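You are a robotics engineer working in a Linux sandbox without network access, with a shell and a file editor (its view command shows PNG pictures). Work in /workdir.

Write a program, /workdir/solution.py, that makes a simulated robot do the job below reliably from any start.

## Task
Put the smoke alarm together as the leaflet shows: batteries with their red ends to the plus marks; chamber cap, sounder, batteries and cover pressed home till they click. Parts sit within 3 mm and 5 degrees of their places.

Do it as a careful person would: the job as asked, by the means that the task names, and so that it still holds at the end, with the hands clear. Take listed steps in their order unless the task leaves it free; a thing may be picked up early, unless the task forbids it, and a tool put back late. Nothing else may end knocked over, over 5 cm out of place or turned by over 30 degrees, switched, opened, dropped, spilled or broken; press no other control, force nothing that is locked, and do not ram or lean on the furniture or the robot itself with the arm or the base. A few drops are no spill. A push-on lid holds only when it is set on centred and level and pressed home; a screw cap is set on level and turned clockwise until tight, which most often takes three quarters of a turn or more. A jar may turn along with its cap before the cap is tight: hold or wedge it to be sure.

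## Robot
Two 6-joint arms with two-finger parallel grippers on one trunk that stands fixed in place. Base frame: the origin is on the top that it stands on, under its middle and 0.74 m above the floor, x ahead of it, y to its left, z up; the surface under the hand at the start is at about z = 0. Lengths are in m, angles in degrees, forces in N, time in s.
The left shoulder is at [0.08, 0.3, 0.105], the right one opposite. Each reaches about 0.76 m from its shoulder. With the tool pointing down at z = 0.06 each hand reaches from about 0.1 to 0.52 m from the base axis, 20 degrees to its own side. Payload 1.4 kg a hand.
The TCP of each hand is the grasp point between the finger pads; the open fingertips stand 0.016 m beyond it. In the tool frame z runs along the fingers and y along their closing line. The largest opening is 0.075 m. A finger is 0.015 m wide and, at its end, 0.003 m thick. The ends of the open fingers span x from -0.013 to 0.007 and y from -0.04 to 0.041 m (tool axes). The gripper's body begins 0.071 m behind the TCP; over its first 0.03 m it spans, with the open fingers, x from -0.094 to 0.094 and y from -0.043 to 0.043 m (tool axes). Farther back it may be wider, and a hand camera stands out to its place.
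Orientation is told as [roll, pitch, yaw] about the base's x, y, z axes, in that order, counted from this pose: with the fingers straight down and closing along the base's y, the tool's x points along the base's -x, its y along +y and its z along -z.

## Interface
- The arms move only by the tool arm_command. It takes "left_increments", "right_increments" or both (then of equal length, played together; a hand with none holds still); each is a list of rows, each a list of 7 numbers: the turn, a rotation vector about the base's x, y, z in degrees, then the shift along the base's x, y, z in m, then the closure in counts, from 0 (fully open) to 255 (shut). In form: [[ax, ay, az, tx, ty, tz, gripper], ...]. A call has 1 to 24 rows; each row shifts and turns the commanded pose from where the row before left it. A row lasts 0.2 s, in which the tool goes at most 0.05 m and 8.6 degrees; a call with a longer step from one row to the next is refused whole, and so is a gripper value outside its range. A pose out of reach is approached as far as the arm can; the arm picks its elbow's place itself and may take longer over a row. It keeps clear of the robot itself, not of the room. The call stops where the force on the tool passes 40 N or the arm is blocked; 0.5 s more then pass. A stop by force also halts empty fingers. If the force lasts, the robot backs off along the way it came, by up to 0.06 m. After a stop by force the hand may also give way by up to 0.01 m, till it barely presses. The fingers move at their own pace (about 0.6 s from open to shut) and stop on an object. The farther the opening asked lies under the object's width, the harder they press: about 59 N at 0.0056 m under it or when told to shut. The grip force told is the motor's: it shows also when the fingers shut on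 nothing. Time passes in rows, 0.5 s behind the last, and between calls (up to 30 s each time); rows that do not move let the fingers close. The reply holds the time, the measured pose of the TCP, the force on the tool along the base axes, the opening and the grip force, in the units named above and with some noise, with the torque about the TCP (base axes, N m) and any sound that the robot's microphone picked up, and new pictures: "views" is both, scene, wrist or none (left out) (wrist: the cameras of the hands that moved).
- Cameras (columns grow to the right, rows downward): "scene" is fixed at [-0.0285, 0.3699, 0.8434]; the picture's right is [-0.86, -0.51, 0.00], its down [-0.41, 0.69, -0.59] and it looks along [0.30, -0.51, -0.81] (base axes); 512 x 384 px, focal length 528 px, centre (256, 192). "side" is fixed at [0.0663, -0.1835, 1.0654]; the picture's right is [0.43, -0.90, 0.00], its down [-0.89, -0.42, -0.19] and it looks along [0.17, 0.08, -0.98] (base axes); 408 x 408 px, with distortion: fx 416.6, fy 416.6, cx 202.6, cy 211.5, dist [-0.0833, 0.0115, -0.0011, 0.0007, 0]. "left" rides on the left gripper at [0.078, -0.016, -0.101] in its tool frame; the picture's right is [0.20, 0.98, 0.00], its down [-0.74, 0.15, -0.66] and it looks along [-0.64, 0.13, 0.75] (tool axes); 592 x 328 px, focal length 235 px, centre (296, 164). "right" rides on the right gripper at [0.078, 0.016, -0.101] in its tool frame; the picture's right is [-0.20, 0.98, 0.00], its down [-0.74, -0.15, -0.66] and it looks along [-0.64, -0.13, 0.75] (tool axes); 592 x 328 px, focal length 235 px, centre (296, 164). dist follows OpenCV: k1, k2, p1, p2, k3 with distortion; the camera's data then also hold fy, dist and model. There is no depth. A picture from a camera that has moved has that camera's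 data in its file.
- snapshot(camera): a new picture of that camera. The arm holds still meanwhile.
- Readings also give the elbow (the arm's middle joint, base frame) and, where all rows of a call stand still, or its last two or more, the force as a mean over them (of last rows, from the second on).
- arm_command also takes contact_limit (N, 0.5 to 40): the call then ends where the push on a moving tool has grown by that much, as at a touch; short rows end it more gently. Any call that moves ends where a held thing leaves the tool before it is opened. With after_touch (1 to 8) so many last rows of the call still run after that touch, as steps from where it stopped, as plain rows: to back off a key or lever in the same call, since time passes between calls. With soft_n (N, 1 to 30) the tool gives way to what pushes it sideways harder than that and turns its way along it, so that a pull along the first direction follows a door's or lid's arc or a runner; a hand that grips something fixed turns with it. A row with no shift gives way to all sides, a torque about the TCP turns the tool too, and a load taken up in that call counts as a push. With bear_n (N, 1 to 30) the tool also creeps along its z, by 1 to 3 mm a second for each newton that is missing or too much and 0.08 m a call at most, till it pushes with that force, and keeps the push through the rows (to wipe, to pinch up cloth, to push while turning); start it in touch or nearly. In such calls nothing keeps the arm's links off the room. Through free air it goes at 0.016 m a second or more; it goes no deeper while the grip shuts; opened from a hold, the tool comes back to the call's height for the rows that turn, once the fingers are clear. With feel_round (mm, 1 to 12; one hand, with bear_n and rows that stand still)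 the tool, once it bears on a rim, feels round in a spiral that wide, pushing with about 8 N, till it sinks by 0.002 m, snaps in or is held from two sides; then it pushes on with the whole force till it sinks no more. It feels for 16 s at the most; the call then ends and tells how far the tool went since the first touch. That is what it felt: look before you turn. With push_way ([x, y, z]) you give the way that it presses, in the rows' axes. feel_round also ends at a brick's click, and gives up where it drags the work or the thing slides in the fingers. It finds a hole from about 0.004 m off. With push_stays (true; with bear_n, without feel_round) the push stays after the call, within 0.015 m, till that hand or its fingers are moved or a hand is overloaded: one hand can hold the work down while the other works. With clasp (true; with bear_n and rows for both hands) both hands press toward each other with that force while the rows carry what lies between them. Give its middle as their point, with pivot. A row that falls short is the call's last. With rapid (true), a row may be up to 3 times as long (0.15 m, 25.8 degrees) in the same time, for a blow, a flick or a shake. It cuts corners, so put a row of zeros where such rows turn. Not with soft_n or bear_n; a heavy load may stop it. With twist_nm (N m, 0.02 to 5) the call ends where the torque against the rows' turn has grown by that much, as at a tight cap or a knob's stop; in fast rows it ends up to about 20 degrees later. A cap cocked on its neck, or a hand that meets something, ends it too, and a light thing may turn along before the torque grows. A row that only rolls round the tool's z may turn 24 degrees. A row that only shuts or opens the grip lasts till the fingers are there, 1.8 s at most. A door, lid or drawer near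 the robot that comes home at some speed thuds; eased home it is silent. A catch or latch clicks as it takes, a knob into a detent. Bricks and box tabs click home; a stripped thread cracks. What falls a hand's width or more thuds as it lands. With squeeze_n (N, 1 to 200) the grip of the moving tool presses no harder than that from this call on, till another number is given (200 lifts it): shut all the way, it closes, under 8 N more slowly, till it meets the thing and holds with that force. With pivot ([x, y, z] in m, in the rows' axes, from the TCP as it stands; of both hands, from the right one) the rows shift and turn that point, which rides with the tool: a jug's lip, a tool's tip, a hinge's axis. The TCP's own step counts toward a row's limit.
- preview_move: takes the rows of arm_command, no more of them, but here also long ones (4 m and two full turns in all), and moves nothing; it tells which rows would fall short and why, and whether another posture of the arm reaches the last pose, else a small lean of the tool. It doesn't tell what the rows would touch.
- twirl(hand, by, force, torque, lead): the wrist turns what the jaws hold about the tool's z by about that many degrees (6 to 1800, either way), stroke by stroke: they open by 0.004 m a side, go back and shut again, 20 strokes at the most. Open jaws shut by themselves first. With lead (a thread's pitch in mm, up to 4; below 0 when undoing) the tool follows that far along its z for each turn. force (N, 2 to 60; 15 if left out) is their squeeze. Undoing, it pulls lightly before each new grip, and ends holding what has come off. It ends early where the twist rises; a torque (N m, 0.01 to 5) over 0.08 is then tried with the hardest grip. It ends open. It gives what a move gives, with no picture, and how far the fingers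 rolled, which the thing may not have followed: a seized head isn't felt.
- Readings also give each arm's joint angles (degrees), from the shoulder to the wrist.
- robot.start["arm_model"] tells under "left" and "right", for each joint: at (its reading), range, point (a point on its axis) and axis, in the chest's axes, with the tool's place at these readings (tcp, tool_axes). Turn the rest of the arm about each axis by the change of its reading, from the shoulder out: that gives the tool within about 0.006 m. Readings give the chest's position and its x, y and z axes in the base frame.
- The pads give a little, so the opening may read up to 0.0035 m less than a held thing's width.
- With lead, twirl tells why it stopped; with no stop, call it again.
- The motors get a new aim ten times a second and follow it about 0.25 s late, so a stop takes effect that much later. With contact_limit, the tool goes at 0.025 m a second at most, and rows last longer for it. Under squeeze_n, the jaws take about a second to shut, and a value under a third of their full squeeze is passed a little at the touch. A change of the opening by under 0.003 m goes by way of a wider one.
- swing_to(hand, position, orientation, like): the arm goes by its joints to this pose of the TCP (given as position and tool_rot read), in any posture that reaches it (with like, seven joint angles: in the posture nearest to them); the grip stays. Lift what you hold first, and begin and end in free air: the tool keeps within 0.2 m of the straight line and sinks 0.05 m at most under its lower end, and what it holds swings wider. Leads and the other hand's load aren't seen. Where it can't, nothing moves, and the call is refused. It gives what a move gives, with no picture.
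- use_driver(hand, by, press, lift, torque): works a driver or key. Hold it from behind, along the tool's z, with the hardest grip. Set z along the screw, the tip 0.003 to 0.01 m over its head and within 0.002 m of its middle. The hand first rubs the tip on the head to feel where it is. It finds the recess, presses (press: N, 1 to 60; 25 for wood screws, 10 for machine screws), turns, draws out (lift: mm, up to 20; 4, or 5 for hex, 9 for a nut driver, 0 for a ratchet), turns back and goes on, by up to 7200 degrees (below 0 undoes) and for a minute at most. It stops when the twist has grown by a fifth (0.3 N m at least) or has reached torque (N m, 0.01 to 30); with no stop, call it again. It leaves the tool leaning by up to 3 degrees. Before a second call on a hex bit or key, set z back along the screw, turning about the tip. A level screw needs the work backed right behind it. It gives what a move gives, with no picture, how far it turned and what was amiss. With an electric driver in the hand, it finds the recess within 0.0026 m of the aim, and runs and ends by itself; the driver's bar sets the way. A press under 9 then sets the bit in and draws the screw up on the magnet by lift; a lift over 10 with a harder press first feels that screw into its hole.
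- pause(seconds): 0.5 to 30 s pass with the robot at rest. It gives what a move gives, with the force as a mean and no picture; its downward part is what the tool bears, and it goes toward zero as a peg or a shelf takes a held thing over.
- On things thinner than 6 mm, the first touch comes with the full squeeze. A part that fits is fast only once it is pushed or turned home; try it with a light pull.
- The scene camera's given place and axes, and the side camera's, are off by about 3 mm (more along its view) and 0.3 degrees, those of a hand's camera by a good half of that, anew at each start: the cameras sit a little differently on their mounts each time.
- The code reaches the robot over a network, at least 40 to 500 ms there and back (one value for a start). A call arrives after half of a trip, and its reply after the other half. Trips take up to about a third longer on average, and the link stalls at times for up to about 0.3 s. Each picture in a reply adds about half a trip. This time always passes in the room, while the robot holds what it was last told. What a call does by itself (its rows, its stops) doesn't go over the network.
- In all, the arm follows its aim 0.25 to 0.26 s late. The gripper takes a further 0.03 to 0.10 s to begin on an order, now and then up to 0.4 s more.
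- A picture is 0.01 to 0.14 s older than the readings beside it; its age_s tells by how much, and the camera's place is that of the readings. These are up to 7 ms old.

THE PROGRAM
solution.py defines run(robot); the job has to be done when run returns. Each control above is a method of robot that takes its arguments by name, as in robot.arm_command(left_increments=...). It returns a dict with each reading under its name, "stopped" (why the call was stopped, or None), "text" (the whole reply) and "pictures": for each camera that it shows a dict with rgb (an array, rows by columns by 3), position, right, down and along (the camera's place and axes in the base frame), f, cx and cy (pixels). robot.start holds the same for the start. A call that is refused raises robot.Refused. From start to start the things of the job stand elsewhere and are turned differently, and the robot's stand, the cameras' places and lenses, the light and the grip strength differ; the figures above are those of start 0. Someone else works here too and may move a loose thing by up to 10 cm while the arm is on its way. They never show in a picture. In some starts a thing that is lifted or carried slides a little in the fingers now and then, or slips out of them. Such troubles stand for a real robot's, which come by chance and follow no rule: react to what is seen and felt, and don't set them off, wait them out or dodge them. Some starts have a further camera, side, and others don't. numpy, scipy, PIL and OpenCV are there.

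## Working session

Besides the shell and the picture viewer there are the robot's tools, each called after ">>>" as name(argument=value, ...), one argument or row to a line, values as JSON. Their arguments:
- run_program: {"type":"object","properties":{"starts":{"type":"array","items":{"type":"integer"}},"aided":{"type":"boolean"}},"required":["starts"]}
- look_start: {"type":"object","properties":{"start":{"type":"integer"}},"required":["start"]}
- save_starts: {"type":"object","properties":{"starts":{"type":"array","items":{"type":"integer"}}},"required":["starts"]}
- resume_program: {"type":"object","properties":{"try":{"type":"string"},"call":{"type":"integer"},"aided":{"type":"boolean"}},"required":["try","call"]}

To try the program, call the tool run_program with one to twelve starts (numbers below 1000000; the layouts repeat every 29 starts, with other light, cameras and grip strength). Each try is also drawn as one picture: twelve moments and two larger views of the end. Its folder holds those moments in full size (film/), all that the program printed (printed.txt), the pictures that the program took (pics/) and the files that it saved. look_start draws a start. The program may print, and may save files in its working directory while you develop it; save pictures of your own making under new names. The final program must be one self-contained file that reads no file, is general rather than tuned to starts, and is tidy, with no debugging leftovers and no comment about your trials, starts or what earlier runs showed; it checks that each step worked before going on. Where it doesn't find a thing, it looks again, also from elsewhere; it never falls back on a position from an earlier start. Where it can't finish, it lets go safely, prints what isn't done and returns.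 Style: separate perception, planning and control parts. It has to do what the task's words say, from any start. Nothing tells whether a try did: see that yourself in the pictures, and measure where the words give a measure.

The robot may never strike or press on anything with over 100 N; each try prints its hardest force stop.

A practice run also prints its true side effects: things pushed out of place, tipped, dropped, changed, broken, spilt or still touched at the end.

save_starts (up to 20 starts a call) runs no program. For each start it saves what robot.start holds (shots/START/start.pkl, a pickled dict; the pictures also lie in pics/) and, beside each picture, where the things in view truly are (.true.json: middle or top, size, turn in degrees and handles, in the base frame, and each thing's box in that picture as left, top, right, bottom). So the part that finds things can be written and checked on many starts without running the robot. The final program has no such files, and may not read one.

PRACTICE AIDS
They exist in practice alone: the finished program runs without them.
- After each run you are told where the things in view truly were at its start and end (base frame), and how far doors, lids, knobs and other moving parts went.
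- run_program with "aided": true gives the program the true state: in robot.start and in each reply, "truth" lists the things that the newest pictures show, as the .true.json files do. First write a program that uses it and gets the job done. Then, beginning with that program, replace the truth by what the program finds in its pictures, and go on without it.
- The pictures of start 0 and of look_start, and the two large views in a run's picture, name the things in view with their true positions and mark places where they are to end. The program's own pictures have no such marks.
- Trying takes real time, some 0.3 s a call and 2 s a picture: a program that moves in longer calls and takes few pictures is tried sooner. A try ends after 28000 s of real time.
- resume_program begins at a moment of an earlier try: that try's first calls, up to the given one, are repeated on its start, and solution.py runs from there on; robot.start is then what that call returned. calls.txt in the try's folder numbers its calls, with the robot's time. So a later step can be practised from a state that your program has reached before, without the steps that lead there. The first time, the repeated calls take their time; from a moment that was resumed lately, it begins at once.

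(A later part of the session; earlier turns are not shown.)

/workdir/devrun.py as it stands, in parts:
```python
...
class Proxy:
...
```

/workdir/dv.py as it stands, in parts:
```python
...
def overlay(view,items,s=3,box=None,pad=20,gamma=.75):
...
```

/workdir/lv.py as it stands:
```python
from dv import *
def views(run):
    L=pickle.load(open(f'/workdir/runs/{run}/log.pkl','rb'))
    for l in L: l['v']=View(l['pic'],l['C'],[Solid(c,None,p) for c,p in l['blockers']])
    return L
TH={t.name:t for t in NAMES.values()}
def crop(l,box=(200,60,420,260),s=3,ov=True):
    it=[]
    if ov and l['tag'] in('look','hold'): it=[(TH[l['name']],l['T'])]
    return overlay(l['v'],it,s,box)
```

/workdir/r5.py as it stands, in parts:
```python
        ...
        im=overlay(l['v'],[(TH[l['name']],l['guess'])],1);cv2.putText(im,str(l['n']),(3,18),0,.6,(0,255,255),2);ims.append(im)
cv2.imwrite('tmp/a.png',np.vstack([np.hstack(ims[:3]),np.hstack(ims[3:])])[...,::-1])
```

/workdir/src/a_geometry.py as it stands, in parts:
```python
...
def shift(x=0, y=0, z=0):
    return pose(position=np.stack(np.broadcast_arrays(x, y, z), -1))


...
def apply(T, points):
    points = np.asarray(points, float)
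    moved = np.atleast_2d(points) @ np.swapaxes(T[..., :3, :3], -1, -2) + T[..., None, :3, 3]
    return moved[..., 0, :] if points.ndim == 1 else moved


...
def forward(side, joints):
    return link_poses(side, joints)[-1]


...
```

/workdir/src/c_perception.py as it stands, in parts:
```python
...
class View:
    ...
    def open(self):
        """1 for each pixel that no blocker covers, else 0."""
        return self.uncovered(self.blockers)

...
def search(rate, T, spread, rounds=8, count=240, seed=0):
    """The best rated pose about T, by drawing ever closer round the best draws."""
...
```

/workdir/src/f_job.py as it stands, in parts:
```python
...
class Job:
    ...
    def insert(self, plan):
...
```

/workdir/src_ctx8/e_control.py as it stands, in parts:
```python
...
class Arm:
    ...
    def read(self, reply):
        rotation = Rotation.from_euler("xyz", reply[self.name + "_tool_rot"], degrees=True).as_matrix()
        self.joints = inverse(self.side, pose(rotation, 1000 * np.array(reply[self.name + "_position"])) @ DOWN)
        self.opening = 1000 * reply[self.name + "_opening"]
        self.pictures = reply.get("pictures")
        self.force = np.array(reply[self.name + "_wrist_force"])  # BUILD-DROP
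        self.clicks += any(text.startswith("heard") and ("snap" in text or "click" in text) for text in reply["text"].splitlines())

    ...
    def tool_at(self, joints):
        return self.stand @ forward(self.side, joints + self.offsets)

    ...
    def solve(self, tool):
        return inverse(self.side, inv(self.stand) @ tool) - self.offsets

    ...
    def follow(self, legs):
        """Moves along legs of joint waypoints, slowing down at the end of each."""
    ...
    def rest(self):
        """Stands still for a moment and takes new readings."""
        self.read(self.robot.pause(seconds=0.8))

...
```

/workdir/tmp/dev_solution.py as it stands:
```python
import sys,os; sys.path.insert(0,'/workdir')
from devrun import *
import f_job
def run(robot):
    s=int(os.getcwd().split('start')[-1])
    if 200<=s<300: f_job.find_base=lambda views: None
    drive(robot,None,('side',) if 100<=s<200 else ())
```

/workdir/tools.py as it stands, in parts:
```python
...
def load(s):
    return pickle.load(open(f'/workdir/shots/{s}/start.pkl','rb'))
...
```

```bash
cd /workdir && sed -n '148,290p' runs/033_start343/dev.txt | grep -v "stock" | cut -c1-170
```

```text
258    lower [-2.58  0.51  4.13  0.08  0.23 -0.04] F [0.6 0.1 1.6]
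259    lower [-2.12  0.3   2.96  0.07  0.33 -0.04] F [-1.8 -0.1  2.8]
260    lower [-1.9   0.24  2.67  0.18  0.23 -0.04] F [ 0.8 -1.5  6.5]
261    lower [-2.19 -0.38  2.87  0.08  0.23 -0.14] F [ 0.4 -0.9  6.7]
263 t=451 cpu=48 PLAN right battery final from [  86. -151.   -0.] to [44.  1. 30.] merit 10.4 open 38 tips [0.  0.  2.5] cost 3.0
267 look battery [-0.66  0.44  2.65  0.01  0.03 -0.7 ] 0.96 
269 look battery [-0.86 -0.01  0.57  0.03  0.06 -0.  ] 0.94 
271 look battery [0.01 0.11 0.49 0.02 0.05 0.12] 0.93 
280  hold [-0.61 -0.86 -0.39 -0.01  0.11  0.38] 0.97 at [ 1.32 -0.47 17.25] open 13.1 true [  84.2 -148.3   23. ] yaw -23.0 tilt 2
283  hold [-0.7   0.04  0.23  0.01  0.67 -0.82] 0.53 at [ 0.63 -0.44 17.49] open 13.1 true [44.5 -4.2 55. ] yaw -90.0 tilt 1
283  bearings [ 2.5  -0.38 -0.69  0.09  0.54  0.11]
285  hold [-4.81 -0.08  4.8   0.03 -1.98 -1.46] 0.74 at [-3.49 -0.55 22.05] open 13.1 true [41.5 -2.2 53. ] yaw -90.0 tilt 2
285  bearings [ 0.19 -0.05  0.02 -0.1   0.15 -0.05]
289    lower [-1.64 -0.34 10.17 -0.04 -0.03  0.08] F [0.9 0.4 1.4]
290    lower [-0.67  0.31  8.38 -0.04 -0.03  0.08] F [-1.6 -0.9  1. ]
291    lower [-0.05  1.06  8.18  0.36 -0.12  0.06] F [1.  0.3 3.3]
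292    lower [ 0.01  0.89  7.89  0.46 -0.03 -0.23] F [-1.1 -0.4  3.5]
293  hold [ 0.36 -0.   -0.13  0.   -0.11 -0.2 ] 0.58 at [-3.13 -0.56 21.92] open 13.1 true [43.5  4.8 50. ] yaw -91.0 tilt 3
293  bearings [-0.63  1.71  0.58  0.1  -0.02  0.35]
294    press 6 [-0.59  1.44  7.77  0.35 -0.16 -0.2 ] F [1.8 1.4 5.7]
295    press 10 [-1.31  0.34  6.42  0.36  0.04  0.04] F [-1.1  2.  10.2]
296    press 14 [-3.32 -0.07  0.49 -0.06  0.52 -0.05] F [ 0.   0.9 11.2]
297    press 18 [-1.91 -4.37 -4.43 -0.96  0.51 -0.34] F [ 1.   0.6 17.8]
298    press 22 [-5.24 -3.88 -7.97 -1.16  0.9  -0.06] F [ 0.3 -1.1 24.2]
299    press 26 [ -5.45  -6.15 -13.67  -1.36   1.09  -0.32] F [-1.2  1.3 26.7]
300    press 30 [ -6.34  -4.71 -14.59  -1.36   1.    -0.04] F [-0.6 -1.2 35.4]
   ! 301 arm_command stopped in row 5 (right hand): the force on the tool passed its limit at 40 N (the readings are from after the stop); the commanded pose is now the m
301 Setback: the right hand met something 
306  hold [ 5.46  0.08 -7.41  0.01  6.65  1.14] 0.97 at [ 1.97 -0.48 14.64] open 13.2 true [  77.2 -152.3   22. ] yaw -25.0 tilt 7
307    lower [-4.65 -6.34  0.51 -1.75 -0.71  0.  ] F [ 6.5 -0.5  0.6]
308    lower [-4.81 -5.69 -0.56 -1.49 -0.59  0.09] F [-0.6 -1.1  4.9]
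309    lower [-4.92 -5.8  -0.96 -1.49 -0.59  0.19] F [-1.5 -1.1  6.9]
310    lower [-4.49 -6.44 -1.08 -1.65 -0.75  0.2 ] F [ 1.9 -1.8  9.2]
312 t=533 cpu=53 PLAN right battery RELAY from [  81. -149.   -0.] to [ 105. -175.   -0.] merit 24.3 open 38 tips [0.  0.  2.5] cost 0.0
316 look battery [-1.46  0.58  2.65  0.04  0.1  -2.42] 0.94 
320 look battery [-0.35 -1.9  -0.42  0.03  0.07 -0.14] 0.94 
322 look battery [ 0.18  0.19 -0.51  0.03  0.07  0.09] 0.96 
331  hold [ 1.3  -3.89 -0.53 -0.03  0.82 -0.07] 1.00 at [ 3.31 -0.22 15.21] open 13.3 true [  68.2 -163.3   15. ] yaw -23.0 tilt 15
334  hold [-0.04 -0.07  0.06 -0.    0.01  0.21] 1.00 at [ 3.27 -0.29 15.26] open 13.3 true [ 100.1 -180.3    8. ] yaw -90.0 tilt 13
335    lower [-4.72 -3.63  2.   -0.86  1.26 -0.33] F [ 0.6 -0.2  7.6]
336    lower [-4.43 -2.45  1.88 -0.86  1.16  0.08] F [ 1.7 -1.  10.1]
337    lower [-4.67 -3.4   1.27 -1.05  0.85 -0.01] F [ 0.8 -1.  11.6]
339 t=576 cpu=56 PLAN right battery final from [ 105. -175.   -0.] to [44.  1. 30.] merit 15.7 open 38 tips [0.  0.  2.5] cost 0.0
344 look battery [-0.15 -2.17  2.39  0.27  0.    0.37] 0.92 
348 look battery [-0.76 -1.08 -0.35 -0.12 -0.   -0.09] 0.93 
350 look battery [-0.12  0.33 -0.63 -0.07 -0.   -0.11] 0.90 
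359  hold [ 0.4   1.19  0.02  0.01 -0.4  -0.33] 0.12 at [ -0.89 -10.06  16.09] open 13.3 true [  73.1 -183.3   16. ] yaw -91.0 tilt 159
362  hold [0.26 1.37 0.11 0.01 0.02 0.25] 0.18 at [-1.04 -9.88 16.18] open 13.3 true [26.5 -6.2 55. ] yaw -91.0 tilt 159
362  bearings [-1.58 -0.32  0.15 -0.04 -0.65 -0.33]
364  hold [ 0.41  0.62 -0.09  0.   -0.55  0.15] 0.18 at [ -0.88 -10.63  15.98] open 13.3 true [27.5 -7.2 42. ] yaw -91.0 tilt 157
364  bearings [-0.47  1.16 -0.33  0.06  0.12  0.19]
368    lower [-7.42 -6.25  2.84  1.11 -1.4  -0.2 ] F [-2.7 -1.   7.5]
369    lower [-7.55 -6.1   2.87  1.32 -1.69 -0.11] F [-2.8 -3.   6.8]
370    lower [-7.21 -6.55  2.8   1.62 -1.89 -0.32] F [-3.1 -1.1  8.3]
371  hold [-0.02  1.   -0.11  0.01  0.19  0.49] 0.20 at [ -1.32 -10.25  15.96] open 13.3 true [26.5 -8.2 40. ] yaw -91.0 tilt 159
371  bearings [ 0.36 -0.68  1.11 -0.3  -0.07  0.03]
372    press 6 [-7.52 -6.31  3.16  1.31 -1.65 -0.18] F [-2.7 -2.8 11.3]
373    press 10 [-7.45 -6.56  2.66  1.21 -1.56 -0.27] F [-3.4 -1.4 13.7]
374    press 14 [-7.53 -6.58  2.04  1.11 -1.25 -0.17] F [-3.1 -1.1 20. ]
375    press 18 [-7.83 -6.39  1.53  1.21 -1.26 -0.27] F [-2.3 -0.6 23.8]
376    press 22 [-8.35 -6.88 -1.77  1.2  -0.96 -0.26] F [-2.9 -1.3 25.6]
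377    press 26 [-10.36  -7.82  -4.08   0.99  -0.66  -0.26] F [-3.5 -1.6 31.9]
378    press 30 [-10.56  -7.55  -4.59   0.99  -0.66  -0.26] F [-3.3 -2.2 35.2]
   ! 379 arm_command stopped in row 4 (right hand): the force on the tool passed its limit at 41 N (the readings are from after the stop); the commanded pose is now the m
379 Setback: the right hand met something 
383  hold [ 0.65  1.34  0.01  0.01 -0.42 -1.01] 0.12 at [-0.65 -9.9  16.08] open 13.3 true [  77.1 -178.3   11. ] yaw -91.0 tilt 155
384    lower [-2.14  1.5   2.7  -0.01  0.61 -0.19] F [0.2 1.7 4.5]
385    lower [-1.97  1.3   2.63 -0.    0.31 -0.2 ] F [1.8 3.2 4.1]
386    lower [-2.21  1.41  1.63  0.1   0.41 -0.2 ] F [-1.5  1.1  9.5]
387    lower [-2.03  0.99  1.63 -0.    0.51 -0.19] F [-3.2  3.   9. ]
388    lower [-2.23  1.37  1.62 -0.01  0.51 -0.19] F [-2.   1.2 10.1]
390 t=665 cpu=60 PLAN right battery final from [  91. -179.   -0.] to [44.  1. 30.] merit 10.6 open 38 tips [0.  0.  2.5] cost 6.0
394 look battery [-0.07 -4.82  3.56  0.01 -0.    0.4 ] 0.93 
397 look battery [ 0.04  0.64  0.11  0.   -0.    0.21] 0.96 
399 look battery [-0.62  0.94 -1.12 -0.24 -0.    0.24] 0.95 
408  hold [-0.56 -0.17 -0.07 -0.   -0.16 -0.23] 0.96 at [ 3.26 -0.59 18.14] open 13.1 true [  69.1 -178.3   14. ] yaw -91.0 tilt 180
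411  hold [-0.04 -0.09  0.08 -0.    0.02 -0.16] 0.92 at [ 3.22 -0.68 18.22] open 13.1 true [41.5 -5.2 55. ] yaw -91.0 tilt 179
411  bearings [ 1.54 -1.57 -1.06  0.09  0.54 -0.06]
413  hold [-0.1  -0.03  0.11 -0.   -0.04 -0.  ] 0.94 at [ 3.13 -0.71 18.33] open 13.1 true [41.5 -2.2 50. ] yaw -90.0 tilt 178
413  bearings [-0.2  -0.09 -0.05  0.04 -0.12 -0.13]
417    lower [0.55 1.09 6.36 0.17 0.12 0.39] F [-0.2  0.1  1.5]
418    lower [0.85 0.68 4.58 0.27 0.02 0.06] F [1.9 1.1 6.4]
419    lower [ 1.1   0.41  4.37  0.37 -0.16 -0.01] F [2.1 1.2 5.5]
   ! 420 arm_command None ['heard: snap']
420    lower [-0.19  1.61 -0.69  0.26  0.12  0.29] F [-2.1 -0.6  6.5]
421    lower [ 1.33  0.15 -0.77  0.27  0.03  0.16] F [-0.3  0.2  6.8]
422    lower [ 0.23  1.11 -0.99  0.27  0.03  0.26] F [ 0.6 -0.2  9.7]
423  hold [-0.03 -0.01  0.01  0.   -0.03  0.05] 0.67 at [ 3.1  -0.72 18.35] open 13.1 true [44.5 -0.2 37. ] yaw -90.0 tilt 177
423  bearings [ 0.27  0.55  0.84 -0.01 -0.16 -0.01]
424    press 6 [ 0.71  0.95 -0.81  0.49 -0.02  0.03] F [-2.5 -0.9  9.7]
426  hold [-0.   -0.03  0.01 -0.    0.01 -0.08] 0.69 at [ 3.1  -0.75 18.36] open 13.1 true [44.5 -0.2 37. ] yaw -90.0 tilt 177
426  bearings [-0.19  0.57 -0.45 -0.2   0.17  0.05]
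426    seated [ 0.74  1.85 -0.5   0.48  0.03  0.22] F [-1.7 -0.9  6.1]
429  bearings [-1.05  0.19 -0.71  0.14 -0.04  0.19]
429 look battery [0.22 0.16 0.88 0.23 0.01 0.09] 0.77 true [44.5 -0.2 37. ] yaw -90.0 tilt 168
checkpoint 429
===== battery
429 t=727 cpu=69 PLAN right battery final from [  34. -206.   -0.] to [-44.   1.  30.] merit 15.8 open 38 tips [0.  0.  2.5] cost 0.0
433 look battery [-0.01 -1.77  3.27  0.04  0.    0.13] 0.91 
436 look battery [-0.75  1.59 -0.06 -0.1  -0.    0.23] 0.93 
438 look battery [ 0.1   0.34 -0.81 -0.12 -0.   -0.05] 0.91 
446  hold [ 0.74 -0.91 -0.24 -0.   -0.15  0.39] 0.88 at [ 4.35 -0.77 17.39] open 13.2 true [  35.1 -209.2   21. ] yaw -90.0 tilt 13
449  hold [-0.03 -0.1   0.01 -0.   -0.02  0.18] 0.84 at [ 4.32 -0.87 17.4 ] open 13.2 true [-48.5  -2.1  54. ] yaw -90.0 tilt 12
449  bearings [ 0.08  0.5  -0.47  0.2  -0.65 -0.21]
451  hold [ 0.01 -0.03  0.   -0.    0.04  0.02] 0.82 at [ 4.32 -0.89 17.4 ] open 13.2 true [-47.5  -3.1  51. ] yaw -90.0 tilt 12
451  bearings [ 0.72 -0.75  0.09  0.    0.13 -0.18]
455    lower [-0.65  0.15 10.31  0.22  0.08 -0.22] F [0.9 1.6 0.5]
456    lower [ 0.92 -0.01  4.41 -0.08  0.07 -0.22] F [-1.4 -1.3  4.5]
457    lower [ 0.1   0.75  4.19 -0.08 -0.02  0.08] F [0.3 0.9 5.8]
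458    lower [ 0.07  0.74  1.48  0.12 -0.02 -0.02] F [0.5 1.2 9.6]
459    lower [ 0.64  0.05  1.5   0.12 -0.02 -0.22] F [ 0.2  2.2 10.1]
460    lower [-0.22  1.22  1.18  0.12 -0.02 -0.02] F [ 0.1  0.7 12.7]
461  hold [-0.07  0.13  0.07  0.   -0.09 -0.27] 0.88 at [ 4.25 -0.76 17.46] open 13.2 true [-43.5  -0.1  39. ] yaw -90.0 tilt 13
461  bearings [ 0.73 -0.83  1.34 -0.17 -0.14  0.06]
462    press 6 [ 0.67 -0.08  2.1   0.04 -0.06  0.21] F [-1.9 -1.8 12.3]
463    press 10 [0.06 0.49 1.69 0.03 0.04 0.31] F [-1.9 -1.8 17.8]
464    press 14 [ 0.92 -0.28  1.71  0.03  0.04  0.11] F [-3.6 -2.3 19.1]
465    press 18 [-0.11  0.35  1.12 -0.08  0.24  0.31] F [-0.8 -1.6 24.7]
466    press 22 [-0.43 -1.25 -0.07  0.03  0.14  0.01] F [-1.9  0.7 26.5]
467    press 26 [-1.89  0.01 -2.8  -0.39  0.53  0.3 ] F [-1.8 -3.1 28.5]
468    press 30 [-1.67 -1.59 -3.45 -0.39  0.62  0.  ] F [-1.2  0.3 34.2]
   ! 469 arm_command stopped in row 2 (right hand): the force on the tool passed its limit at 41 N (the readings are from after the stop); the commanded pose is now the m
469 Setback: the right hand met something 
474  hold [ 0.19 -0.01 -0.22 -0.    0.13  0.07] 0.92 at [ 4.44 -0.77 17.24] open 13.2 true [  33.1 -208.2   13. ] yaw -89.0 tilt 12
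475    lower [-1.44  0.56  1.35 -0.23  0.24 -0.32] F [0.6 0.4 2.3]
476    lower [-1.49 -0.43  0.59 -0.23  0.34 -0.42] F [-2.9  0.4  7.5]
477    lower [-1.28 -0.43  0.39 -0.23  0.34 -0.22] F [-2.7  0.1  9.4]
478    lower [-1.26  0.83  0.27 -0.23  0.34 -0.12] F [-0.2  0.  11. ]
480 t=808 cpu=73 PLAN right battery final from [  35. -209.   -0.] to [-44.   1.  30.] merit 10.7 open 38 tips [0.  0.  2.5] cost 6.0
484 look battery [ 0.11 -4.13  4.29 -0.02 -0.   -1.09] 0.95 
486 look battery [ 0.58  0.35 -0.47 -0.11 -0.    0.23] 0.96 
488 look battery [-0.07  1.52 -0.69 -0.14 -0.    0.2 ] 0.95 
497  hold [-0.74 -2.67 -0.   -0.02 -0.03 -0.57] 0.94 at [ 3.72 -0.61 18.32] open 12.7 true [  25.1 -207.2   15. ] yaw -89.0 tilt 56
500  hold [-0.05  0.01  0.13 -0.    0.02 -0.04] 0.91 at [ 3.66 -0.61 18.45] open 12.7 true [-45.5  -0.1  57. ] yaw -90.0 tilt 56
500  bearings [-0.39  0.26 -0.74 -0.07  0.14 -0.  ]
502  hold [-0.1  -0.02  0.08  0.   -0.09  0.06] 0.91 at [ 3.57 -0.63 18.53] open 12.7 true [-44.5  -2.1  52. ] yaw -90.0 tilt 57
502  bearings [-0.26  0.08 -0.33 -0.04  0.03 -0.04]
```

```bash
cd /workdir && rm -f tmp/a.png; cat > r7.py <<'E'
from lv import *
L=views('033_start343')
ims=[]
for l in L:
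    if l['tag']=='hold' and l['n'] in (280,283,285,293,446,451,461,423):
        im=overlay(l['v'],[(TH[l['name']],l['T'])],3,(230,70,370,230));im=np.ascontiguousarray(im);cv2.putText(im,str(l['n']),(3,18),0,.6,(0,255,255),2);ims.append(im)
cv2.imwrite('tmp/a.png',np.vstack([np.hstack(ims[:4]),np.hstack(ims[4:])])[...,::-1])
E
python3 r7.py; cat > solution.py <<'E'
import sys,os; sys.path.insert(0,'/workdir')
from devrun import *
def run(robot):
    R=Proxy(robot);a=Arm(R,'right');a.closure=255
    def show(t,r=None):
        print(t,'meas-aim',gap(forward(1,a.aim),forward(1,a.joints)).round(1),'F',a.force)
    print(robot.start['text'][:700]);show('start')
    a.rest();show('rest')
    up=a.solve(shift(z=25)@a.tool_at(a.aim));a.follow([[a.aim,up]]);show('up')
    a.rest();show('rest')
    T=forward(1,a.joints)
    e=Rotation.from_matrix((T@DOWN)[:3,:3]).as_euler('xyz',degrees=True)
    print(R.preview_move(right_increments=[[0,0,0,0,0,0,255]])['text'][:600])
    try:
        r=R.swing_to(hand='right',position=[float(x) for x in T[:3,3]/1000],orientation=[float(x) for x in e]);a.aim=a.joints;a.read(r);show('swing');print(r['text'][:500])
    except R.Refused as x: print('refused',x)
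    for dz in (20,-20,20):
        up=a.solve(shift(z=dz)@a.tool_at(a.aim));a.follow([[a.aim,up]]);show('move')
E
```

```text
(no output)
```

View /workdir/tmp/a.png

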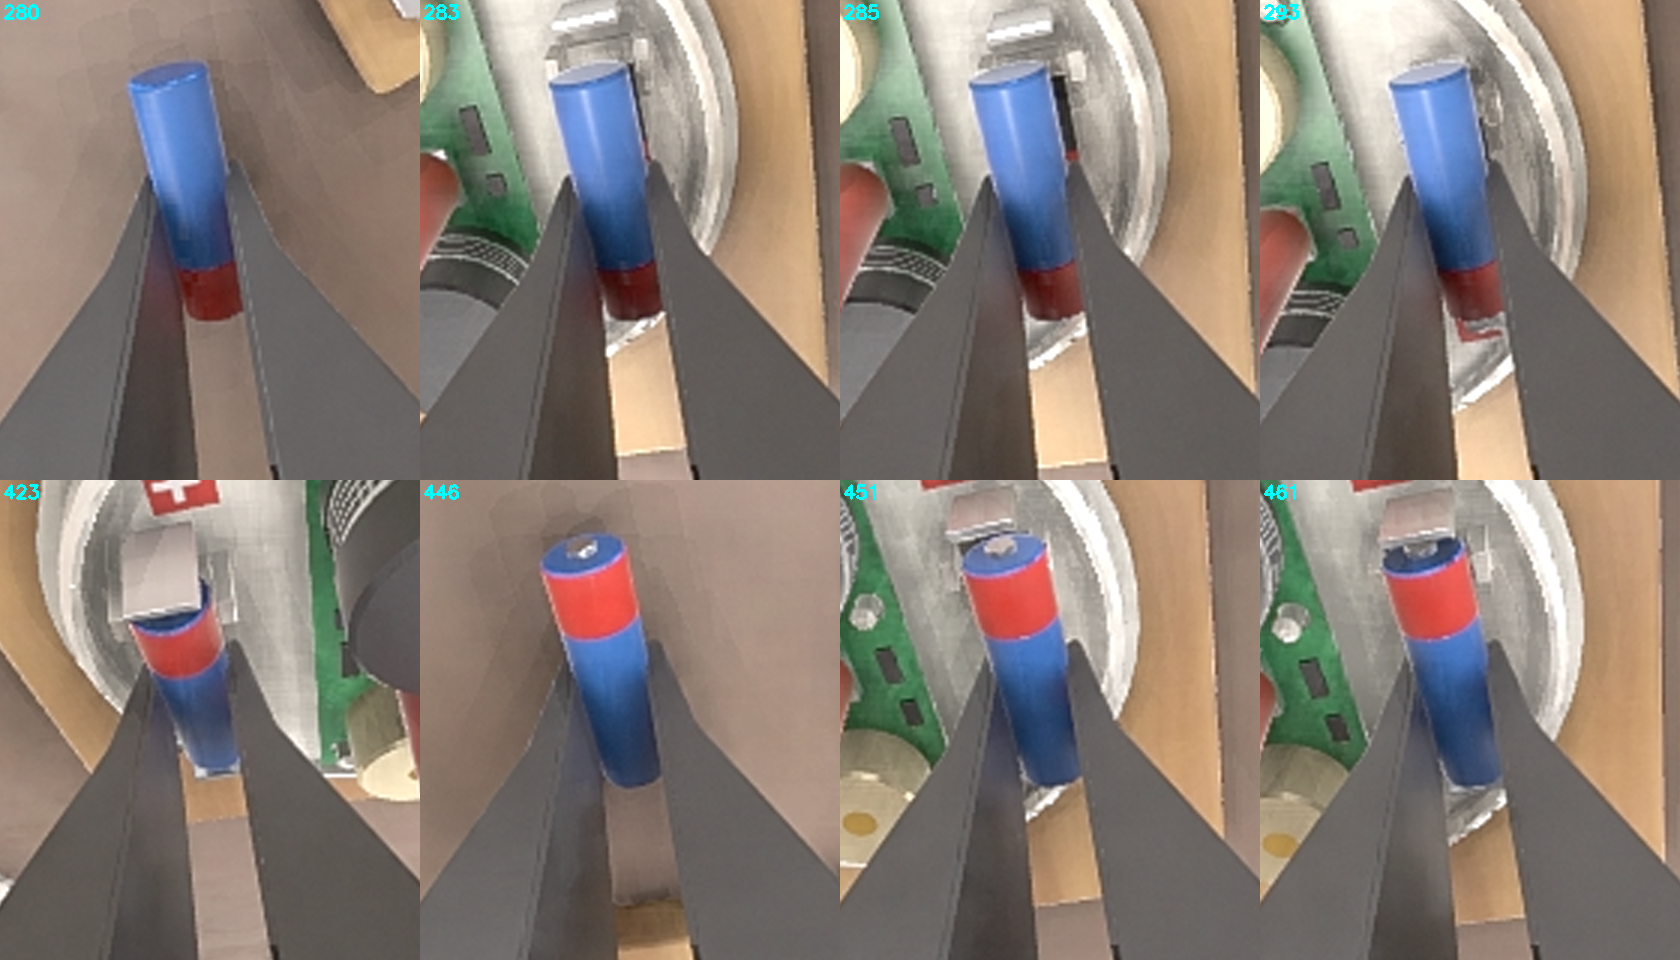

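>>> resume_program(
  try="033_start343",
  call=301,
  aided=true,
)

```text
start 343: the program ran to its end; ended at 516 s after 8 calls; force stops 1, the hardest at 40 N; side effects: al cell0 is still touched; picture: runs/034_start343/film.png
truly, at the start (base frame, m): circuit board middle [0.227, 0.155, 0.013], turned -34.0 degrees; insect screen middle [0.398, 0.091, 0.005], turned 43.0 degrees; red test plunger middle [0.331, 0.16, 0.022], turned 16.0 degrees; chamber cap middle [0.418, 0.275, 0.006], turned -41.0 degrees; sounder middle [0.444, -0.017, 0.008], turned -58.0 degrees; blue battery middle [0.405, -0.239, 0.007], turned -23.0 degrees; blue battery middle [0.438, -0.163, 0.007], turned 38.0 degrees; alarm cover middle [0.19, -0.514, 0.027], turned -9.0 degrees; battery rest middle [0.265, -0.275, 0.006], turned -90.0 degrees; leaflet middle [0.598, -0.074, 0.133], turned -84.0 degrees
truly, at the end (base frame, m): circuit board middle [0.32, -0.09, 0.043], turned -90.0 degrees; insect screen middle [0.32, -0.122, 0.042], turned 163.0 degrees; red test plunger middle [0.32, -0.09, 0.058], turned 45.0 degrees; chamber cap middle [0.32, -0.122, 0.053], turned -162.0 degrees; sounder middle [0.321, -0.058, 0.04], turned 61.0 degrees; blue battery middle [0.362, -0.097, 0.062], turned -90.0 degrees; blue battery middle [0.356, -0.299, 0.007], turned -90.0 degrees; alarm cover middle [0.19, -0.514, 0.027], turned -9.0 degrees; battery rest middle [0.265, -0.275, 0.006], turned -90.0 degrees; leaflet middle [0.598, -0.074, 0.133], turned -84.0 degrees
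t: 507.3
left_position: [0.1794, 0.3292, 0.1301]
left_tool_rot: [0.2, 1.7, 17.1]
left_wrist_force: [-0.3, 0.0, 0.6]
left_ft_torque: [0.01, 0.02, 0.06]
left_opening: 0.0453
left_finger_force: 0.1
left_joint angles: [-14.5, -21.7, 0.0, 121.2, 82.2, 90.1, 2.7]
left_elbow: [-0.0144, 0.282, 0.3515]
right_position: [0.3607, -0.0902, 0.0494]
right_tool_rot: [3.2, 12.7, -88.4]
right_wrist_force: [1.6, 1.3, 15.8]
right_ft_torque: [-0.21, 0.04, 0.0]
right_opening: 0.0134
right_finger_force: 52.3
right_joint angles: [23.9, 12.0, 0.0, 112.3, 47.9, 79.6, 113.4]
right_elbow: [0.127, -0.2674, 0.3634]
right joints allow a turn about the tool's z of: [0.0, -240.0]
chest position: [-0.0, -0.0, 0.1049]
chest a
start meas-aim [0. 0. 0. 0. 0. 0.] F [ 1.6  1.3 15.8]
rest meas-aim [-0.  -0.1 -0.1 -0.   0.   0. ] F [ 1.4  2.  16.7]
up meas-aim [ -1.7   0.4 -28.6  -1.7   0.2   0.2] F [ 1.9  4.3 -0.5]
rest meas-aim [ -1.7   0.4 -28.5  -1.8   0.2   0.2] F [ 1.8  4.9 -0.9]
every row is in reach
swing meas-aim [ 2.1  2.8  1.6  0.7 -0.6  0.1] F [-1.  -1.3 -0.4]
t: 512.6
left_position: [0.1794, 0.3292, 0.1301]
left_tool_rot: [0.2, 1.7, 17.1]
left_wrist_force: [-0.5, 0.6, -0.3]
left_ft_torque: [-0.01, -0.01, 0.02]
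left_opening: 0.0453
left_finger_force: 0.0
left_joint angles: [-14.5, -21.7, 0.0, 121.2, 82.2, 90.1, 2.7]
left_elbow: [-0.0144, 0.282, 0.3515]
right_position: [0.3625, -0.0883, 0.0523]
right_tool_rot: [4.4, 11.5, -87.7]
right_wrist_force: [-1.0, -1.3, -0.4]
right_ft_torque: [0.09, -0.06, 0.06]
right_opening: 0.0134
right_finger_force: 51.9
rig
move meas-aim [-2.9  0.6 -8.8 -0.3  1.4  0.3] F [-2.  -0.5 -2.6]
move meas-aim [ 1.8  3.8  6.3  0.8 -0.6  0.1] F [0.7 0.4 2.3]
move meas-aim [-2.3 -0.4 -4.6  0.1  1.2 -0. ] F [2.9 2.  0.6]
```

```bash
cd /workdir && cp tmp/dev_solution.py solution.py; cat > r8.py <<'E'
from lv import *
import collections,re
L=pickle.load(open('runs/033_start343/log.pkl','rb'))
for l in L:
    if l['tag']=='hold' and l['n'] in (423,446,451,461,474,497,502) or l['tag']=='hold' and 502<l['n']<530:
        for t in l['truth']:
            if t['name']=='blue battery': print(l['n'],apply(inv(l['base']),1000*np.array(t['centre'])).round(1),t['yaw'],t['tilt'],t['foot_top_z'],t['size'],end=' | ')
        print()
D=collections.defaultdict(list)
for f in sorted(glob.glob('runs/0[23][2-9]_*/dev.txt')):
    part=None;ls=open(f).read().split('\n')
    for k,l in enumerate(ls):
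        if l.startswith('====='): part=l[6:]
        if 'heard: snap' in l:
            m=re.search(r'(lower|press \d+) \[.*\] F \[(.*)\]',ls[k+1])
            if m: D[part].append(0 if m[1]=='lower' else int(m[1].split()[1]))
for k,v in D.items(): print(k,sorted(collections.Counter(v).items()))
E
python3 r8.py; sed -n '290,306p' runs/033_start343/dev.txt | cut -c1-150
```

```text
423 [44.5 -0.2 37. ] -90.0 177 [0.029, 0.045] [0.05, 0.014, 0.015] | 423 [  35.1 -210.2    7. ] -90.0 9 [-0.001, 0.015] [0.05, 0.014, 0.015] | 
446 [44.5 -0.2 37. ] -90.0 168 [0.029, 0.046] [0.05, 0.014, 0.015] | 446 [  35.1 -209.2   21. ] -90.0 13 [0.012, 0.03] [0.05, 0.014, 0.015] | 
451 [44.5 -0.2 37. ] -90.0 168 [0.029, 0.046] [0.05, 0.014, 0.015] | 451 [-47.5  -3.1  51. ] -90.0 12 [0.042, 0.06] [0.05, 0.014, 0.015] | 
461 [44.5 -0.2 37. ] -90.0 168 [0.029, 0.046] [0.05, 0.014, 0.015] | 461 [-43.5  -0.1  39. ] -90.0 13 [0.03, 0.049] [0.05, 0.014, 0.015] | 
474 [44.5 -0.2 37. ] -90.0 168 [0.029, 0.046] [0.05, 0.014, 0.015] | 474 [  33.1 -208.2   13. ] -89.0 12 [0.004, 0.022] [0.05, 0.014, 0.015] | 
497 [44.5 -0.2 37. ] -90.0 168 [0.029, 0.046] [0.05, 0.014, 0.015] | 497 [  25.1 -207.2   15. ] -89.0 56 [0.005, 0.026] [0.05, 0.014, 0.015] | 
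502 [44.5 -0.2 37. ] -90.0 168 [0.029, 0.046] [0.05, 0.014, 0.015] | 502 [-44.5  -2.1  52. ] -90.0 57 [0.041, 0.062] [0.05, 0.014, 0.015] | 
513 [44.5 -0.2 37. ] -90.0 168 [0.029, 0.046] [0.05, 0.014, 0.015] | 513 [-43.5  -0.1  37. ] -90.0 57 [0.027, 0.047] [0.05, 0.014, 0.015] | 
516 [44.5 -0.2 37. ] -90.0 168 [0.029, 0.046] [0.05, 0.014, 0.015] | 516 [-43.5  -0.1  37. ] -90.0 57 [0.027, 0.047] [0.05, 0.014, 0.015] | 
chamber cap [(6, 2), (10, 41), (14, 14), (18, 2)]
sounder [(0, 58), (6, 1)]
battery [(0, 10), (6, 18), (10, 79), (14, 8), (18, 1)]
cover [(0, 46), (6, 11)]
502  bearings [-0.26  0.08 -0.33 -0.04  0.03 -0.04]
506    lower [ 0.02 -0.1   7.9  -0.29  0.3  -0.31] F [0.5 0.5 1.5]
507    lower [ 0.79  1.33  5.29  0.12  0.03 -0.31] F [2.2 0.9 2.8]
508    lower [ 0.52  1.61  4.98  0.12 -0.06 -0.14] F [2.1 0.8 4.8]
509    lower [ 0.86  0.72  1.74  0.42 -0.05 -0.34] F [ 0.  -0.4  5.4]
   ! 510 arm_command None ['heard: snap']
510    lower [ 0.89  0.79 -0.23  0.22  0.13 -0.27] F [-0.3  0.1  7. ]
511    lower [ 1.21  0.61 -0.63  0.32  0.04 -0.41] F [-1.4  0.7 10.1]
512    lower [ 0.58  1.2  -0.73  0.32  0.14 -0.17] F [-0.9 -0.3 10.9]
513  hold [-0.02 -0.01 -0.   -0.    0.   -0.28] 0.68 at [ 3.54 -0.64 18.53] open 12.7 true [-43.5  -0.1  37. ] yaw -90.0 tilt 57
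513  bearings None
514    press 6 [ 0.47  0.53 -1.17  0.61  0.33 -0.01] F [-2.1 -1.4 10.5]
516  hold [-0.01  0.02 -0.02 -0.   -0.   -0.04] 0.68 at [ 3.53 -0.62 18.51] open 12.7 true [-43.5  -0.1  37. ] yaw -90.0 tilt 57
516  bearings None
516    seated [ 0.9   0.58 -0.63  0.92  0.42 -0.04] F [-1.  -0.6  6.1]
519  bearings [-0.63  0.22 -0.68 -0.06 -0.1   0.18]
519 look battery [ 0.27 -0.16  1.07  0.14  0.01 -0.41] 0.84 true [-43.5  -0.1  37. ] yaw -90.0 tilt 59
```

```bash
cd /workdir && cat > r9.py <<'E'
from lv import *
import re
rows=[]
for d in sorted(glob.glob('runs/03[23]_*')+glob.glob('runs/029_*')):
    L=[l for l in pickle.load(open(d+'/log.pkl','rb')) if l['tag']=='hold' and l['name']=='battery']
    ls=open(d+'/dev.txt').read().split('\n');part=None
    for k,l in enumerate(ls):
        if l.startswith('====='): part=l[6:]
        if part=='battery' and ('heard: snap' in l or 'press 26' in l):
            m=re.search(r'(\d+) +(lower|press \d+) \[.*\] F \[(.*)\]',ls[k+1]);n=int(m[1])
            H=[h for h in L if h['n']<n];h=H[-2] if len(H)>1 else H[-1];T=h['T']
            tip=apply(inv(T),(3,0,16));rows.append((tip[2],tip[1],np.degrees(np.arcsin(T[2,1])),float(m[3].split()[2]),d[5:],'FAIL'*('press 26' in l)))
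for r in sorted(rows)[:22]+sorted(rows)[-5:]: print('tips z %.1f y %.1f pitch %.0f F %.0f %s %s'%r)
r=np.array([x[:4] for x in rows if not x[5]]);print(len(r),np.corrcoef(r[:,0],r[:,3])[0,1],np.percentile(r[:,0],[5,50,95]))
E
python3 r9.py
```

```text
tips z -1.2 y -2.3 pitch -5 F 11 033_start346 
tips z -1.0 y -1.9 pitch -5 F 9 029_start75 
tips z -0.8 y -1.4 pitch -5 F 10 029_start210 
tips z -0.6 y -2.1 pitch -5 F 7 033_start344 
tips z -0.4 y -3.6 pitch -8 F 12 029_start210 
tips z -0.3 y -1.4 pitch 4 F 8 032_start333 
tips z 0.0 y -3.8 pitch 0 F 35 033_start343 FAIL
tips z 0.2 y -3.1 pitch -10 F 15 033_start150 
tips z 0.6 y -2.0 pitch -3 F 9 029_start70 
tips z 0.6 y 0.2 pitch 1 F 8 029_start205 
tips z 0.6 y -0.8 pitch -5 F 9 033_start345 
tips z 0.6 y -0.5 pitch 0 F 5 033_start342 
tips z 0.6 y 0.7 pitch -1 F 6 033_start345 
tips z 0.8 y -0.2 pitch -0 F 6 033_start344 
tips z 0.8 y 0.5 pitch 0 F 5 032_start341 
tips z 0.8 y -0.3 pitch -1 F 5 032_start339 
tips z 1.0 y 0.4 pitch -0 F 4 032_start335 
tips z 1.2 y -0.7 pitch 0 F 6 029_start23 
tips z 1.4 y -0.7 pitch 1 F 8 032_start339 
tips z 1.4 y 1.3 pitch -0 F 34 033_start343 FAIL
tips z 1.4 y -0.0 pitch -0 F 11 032_start328 
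tips z 1.5 y -0.3 pitch -0 F 10 032_start337 
tips z 3.8 y -2.0 pitch -2 F 10 033_start146 
tips z 4.1 y -1.2 pitch -0 F 11 032_start334 
tips z 4.7 y -0.8 pitch 0 F 11 032_start332 
tips z 5.4 y -0.6 pitch -0 F 8 029_start117 
tips z 7.3 y 5.1 pitch 12 F 35 033_start343 FAIL
64 -0.028460476731540382 [-0.56  2.04  3.79]
```

```bash
cd /workdir && wc -l src/*.py && cat ed.py build.py tmp/dev_solution.py
```

```text
  286 src/a_geometry.py
  291 src/b_things.py
  435 src/c_perception.py
  412 src/d_planning.py
  211 src/e_control.py
  384 src/f_job.py
    4 src/notes.py
 2023 total
def sub(path,a,b,count=1):
    path='/workdir/src/'+path
    s=open(path).read(); assert a in s,(path,a[:70]); open(path,'w').write(s.replace(a,b,count))
def span(path,a,b,new):
    path='/workdir/src/'+path
    s=open(path).read(); i=s.index(a); j=s.index(b,i) if b else len(s); open(path,'w').write(s[:i]+new+s[j:])
A,B,C,D,E,F='a_geometry.py b_things.py c_perception.py d_planning.py e_control.py f_job.py'.split()
"concatenates src into one file: python3 build.py [out]"
import sys,glob,re
out=[]
for f in sorted(glob.glob('/workdir/src/[a-f]_*.py')):
    lines=[l for l in open(f).read().split('\n') if 'BUILD-DROP' not in l and not l.strip().startswith('note(')]
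    out.append('\n'.join(lines).strip('\n'))
text='\n\n\n'.join(out)+'\n'
compile(text,'solution','exec')
open(sys.argv[1] if len(sys.argv)>1 else '/workdir/solution.py','w').write(text)
print(len(text.split('\n')),'lines; longest',max(map(len,text.split('\n'))))
import sys,os; sys.path.insert(0,'/workdir')
from devrun import *
import f_job
def run(robot):
    s=int(os.getcwd().split('start')[-1])
    if 200<=s<300: f_job.find_base=lambda views: None
    drive(robot,None,('side',) if 100<=s<200 else ())
```

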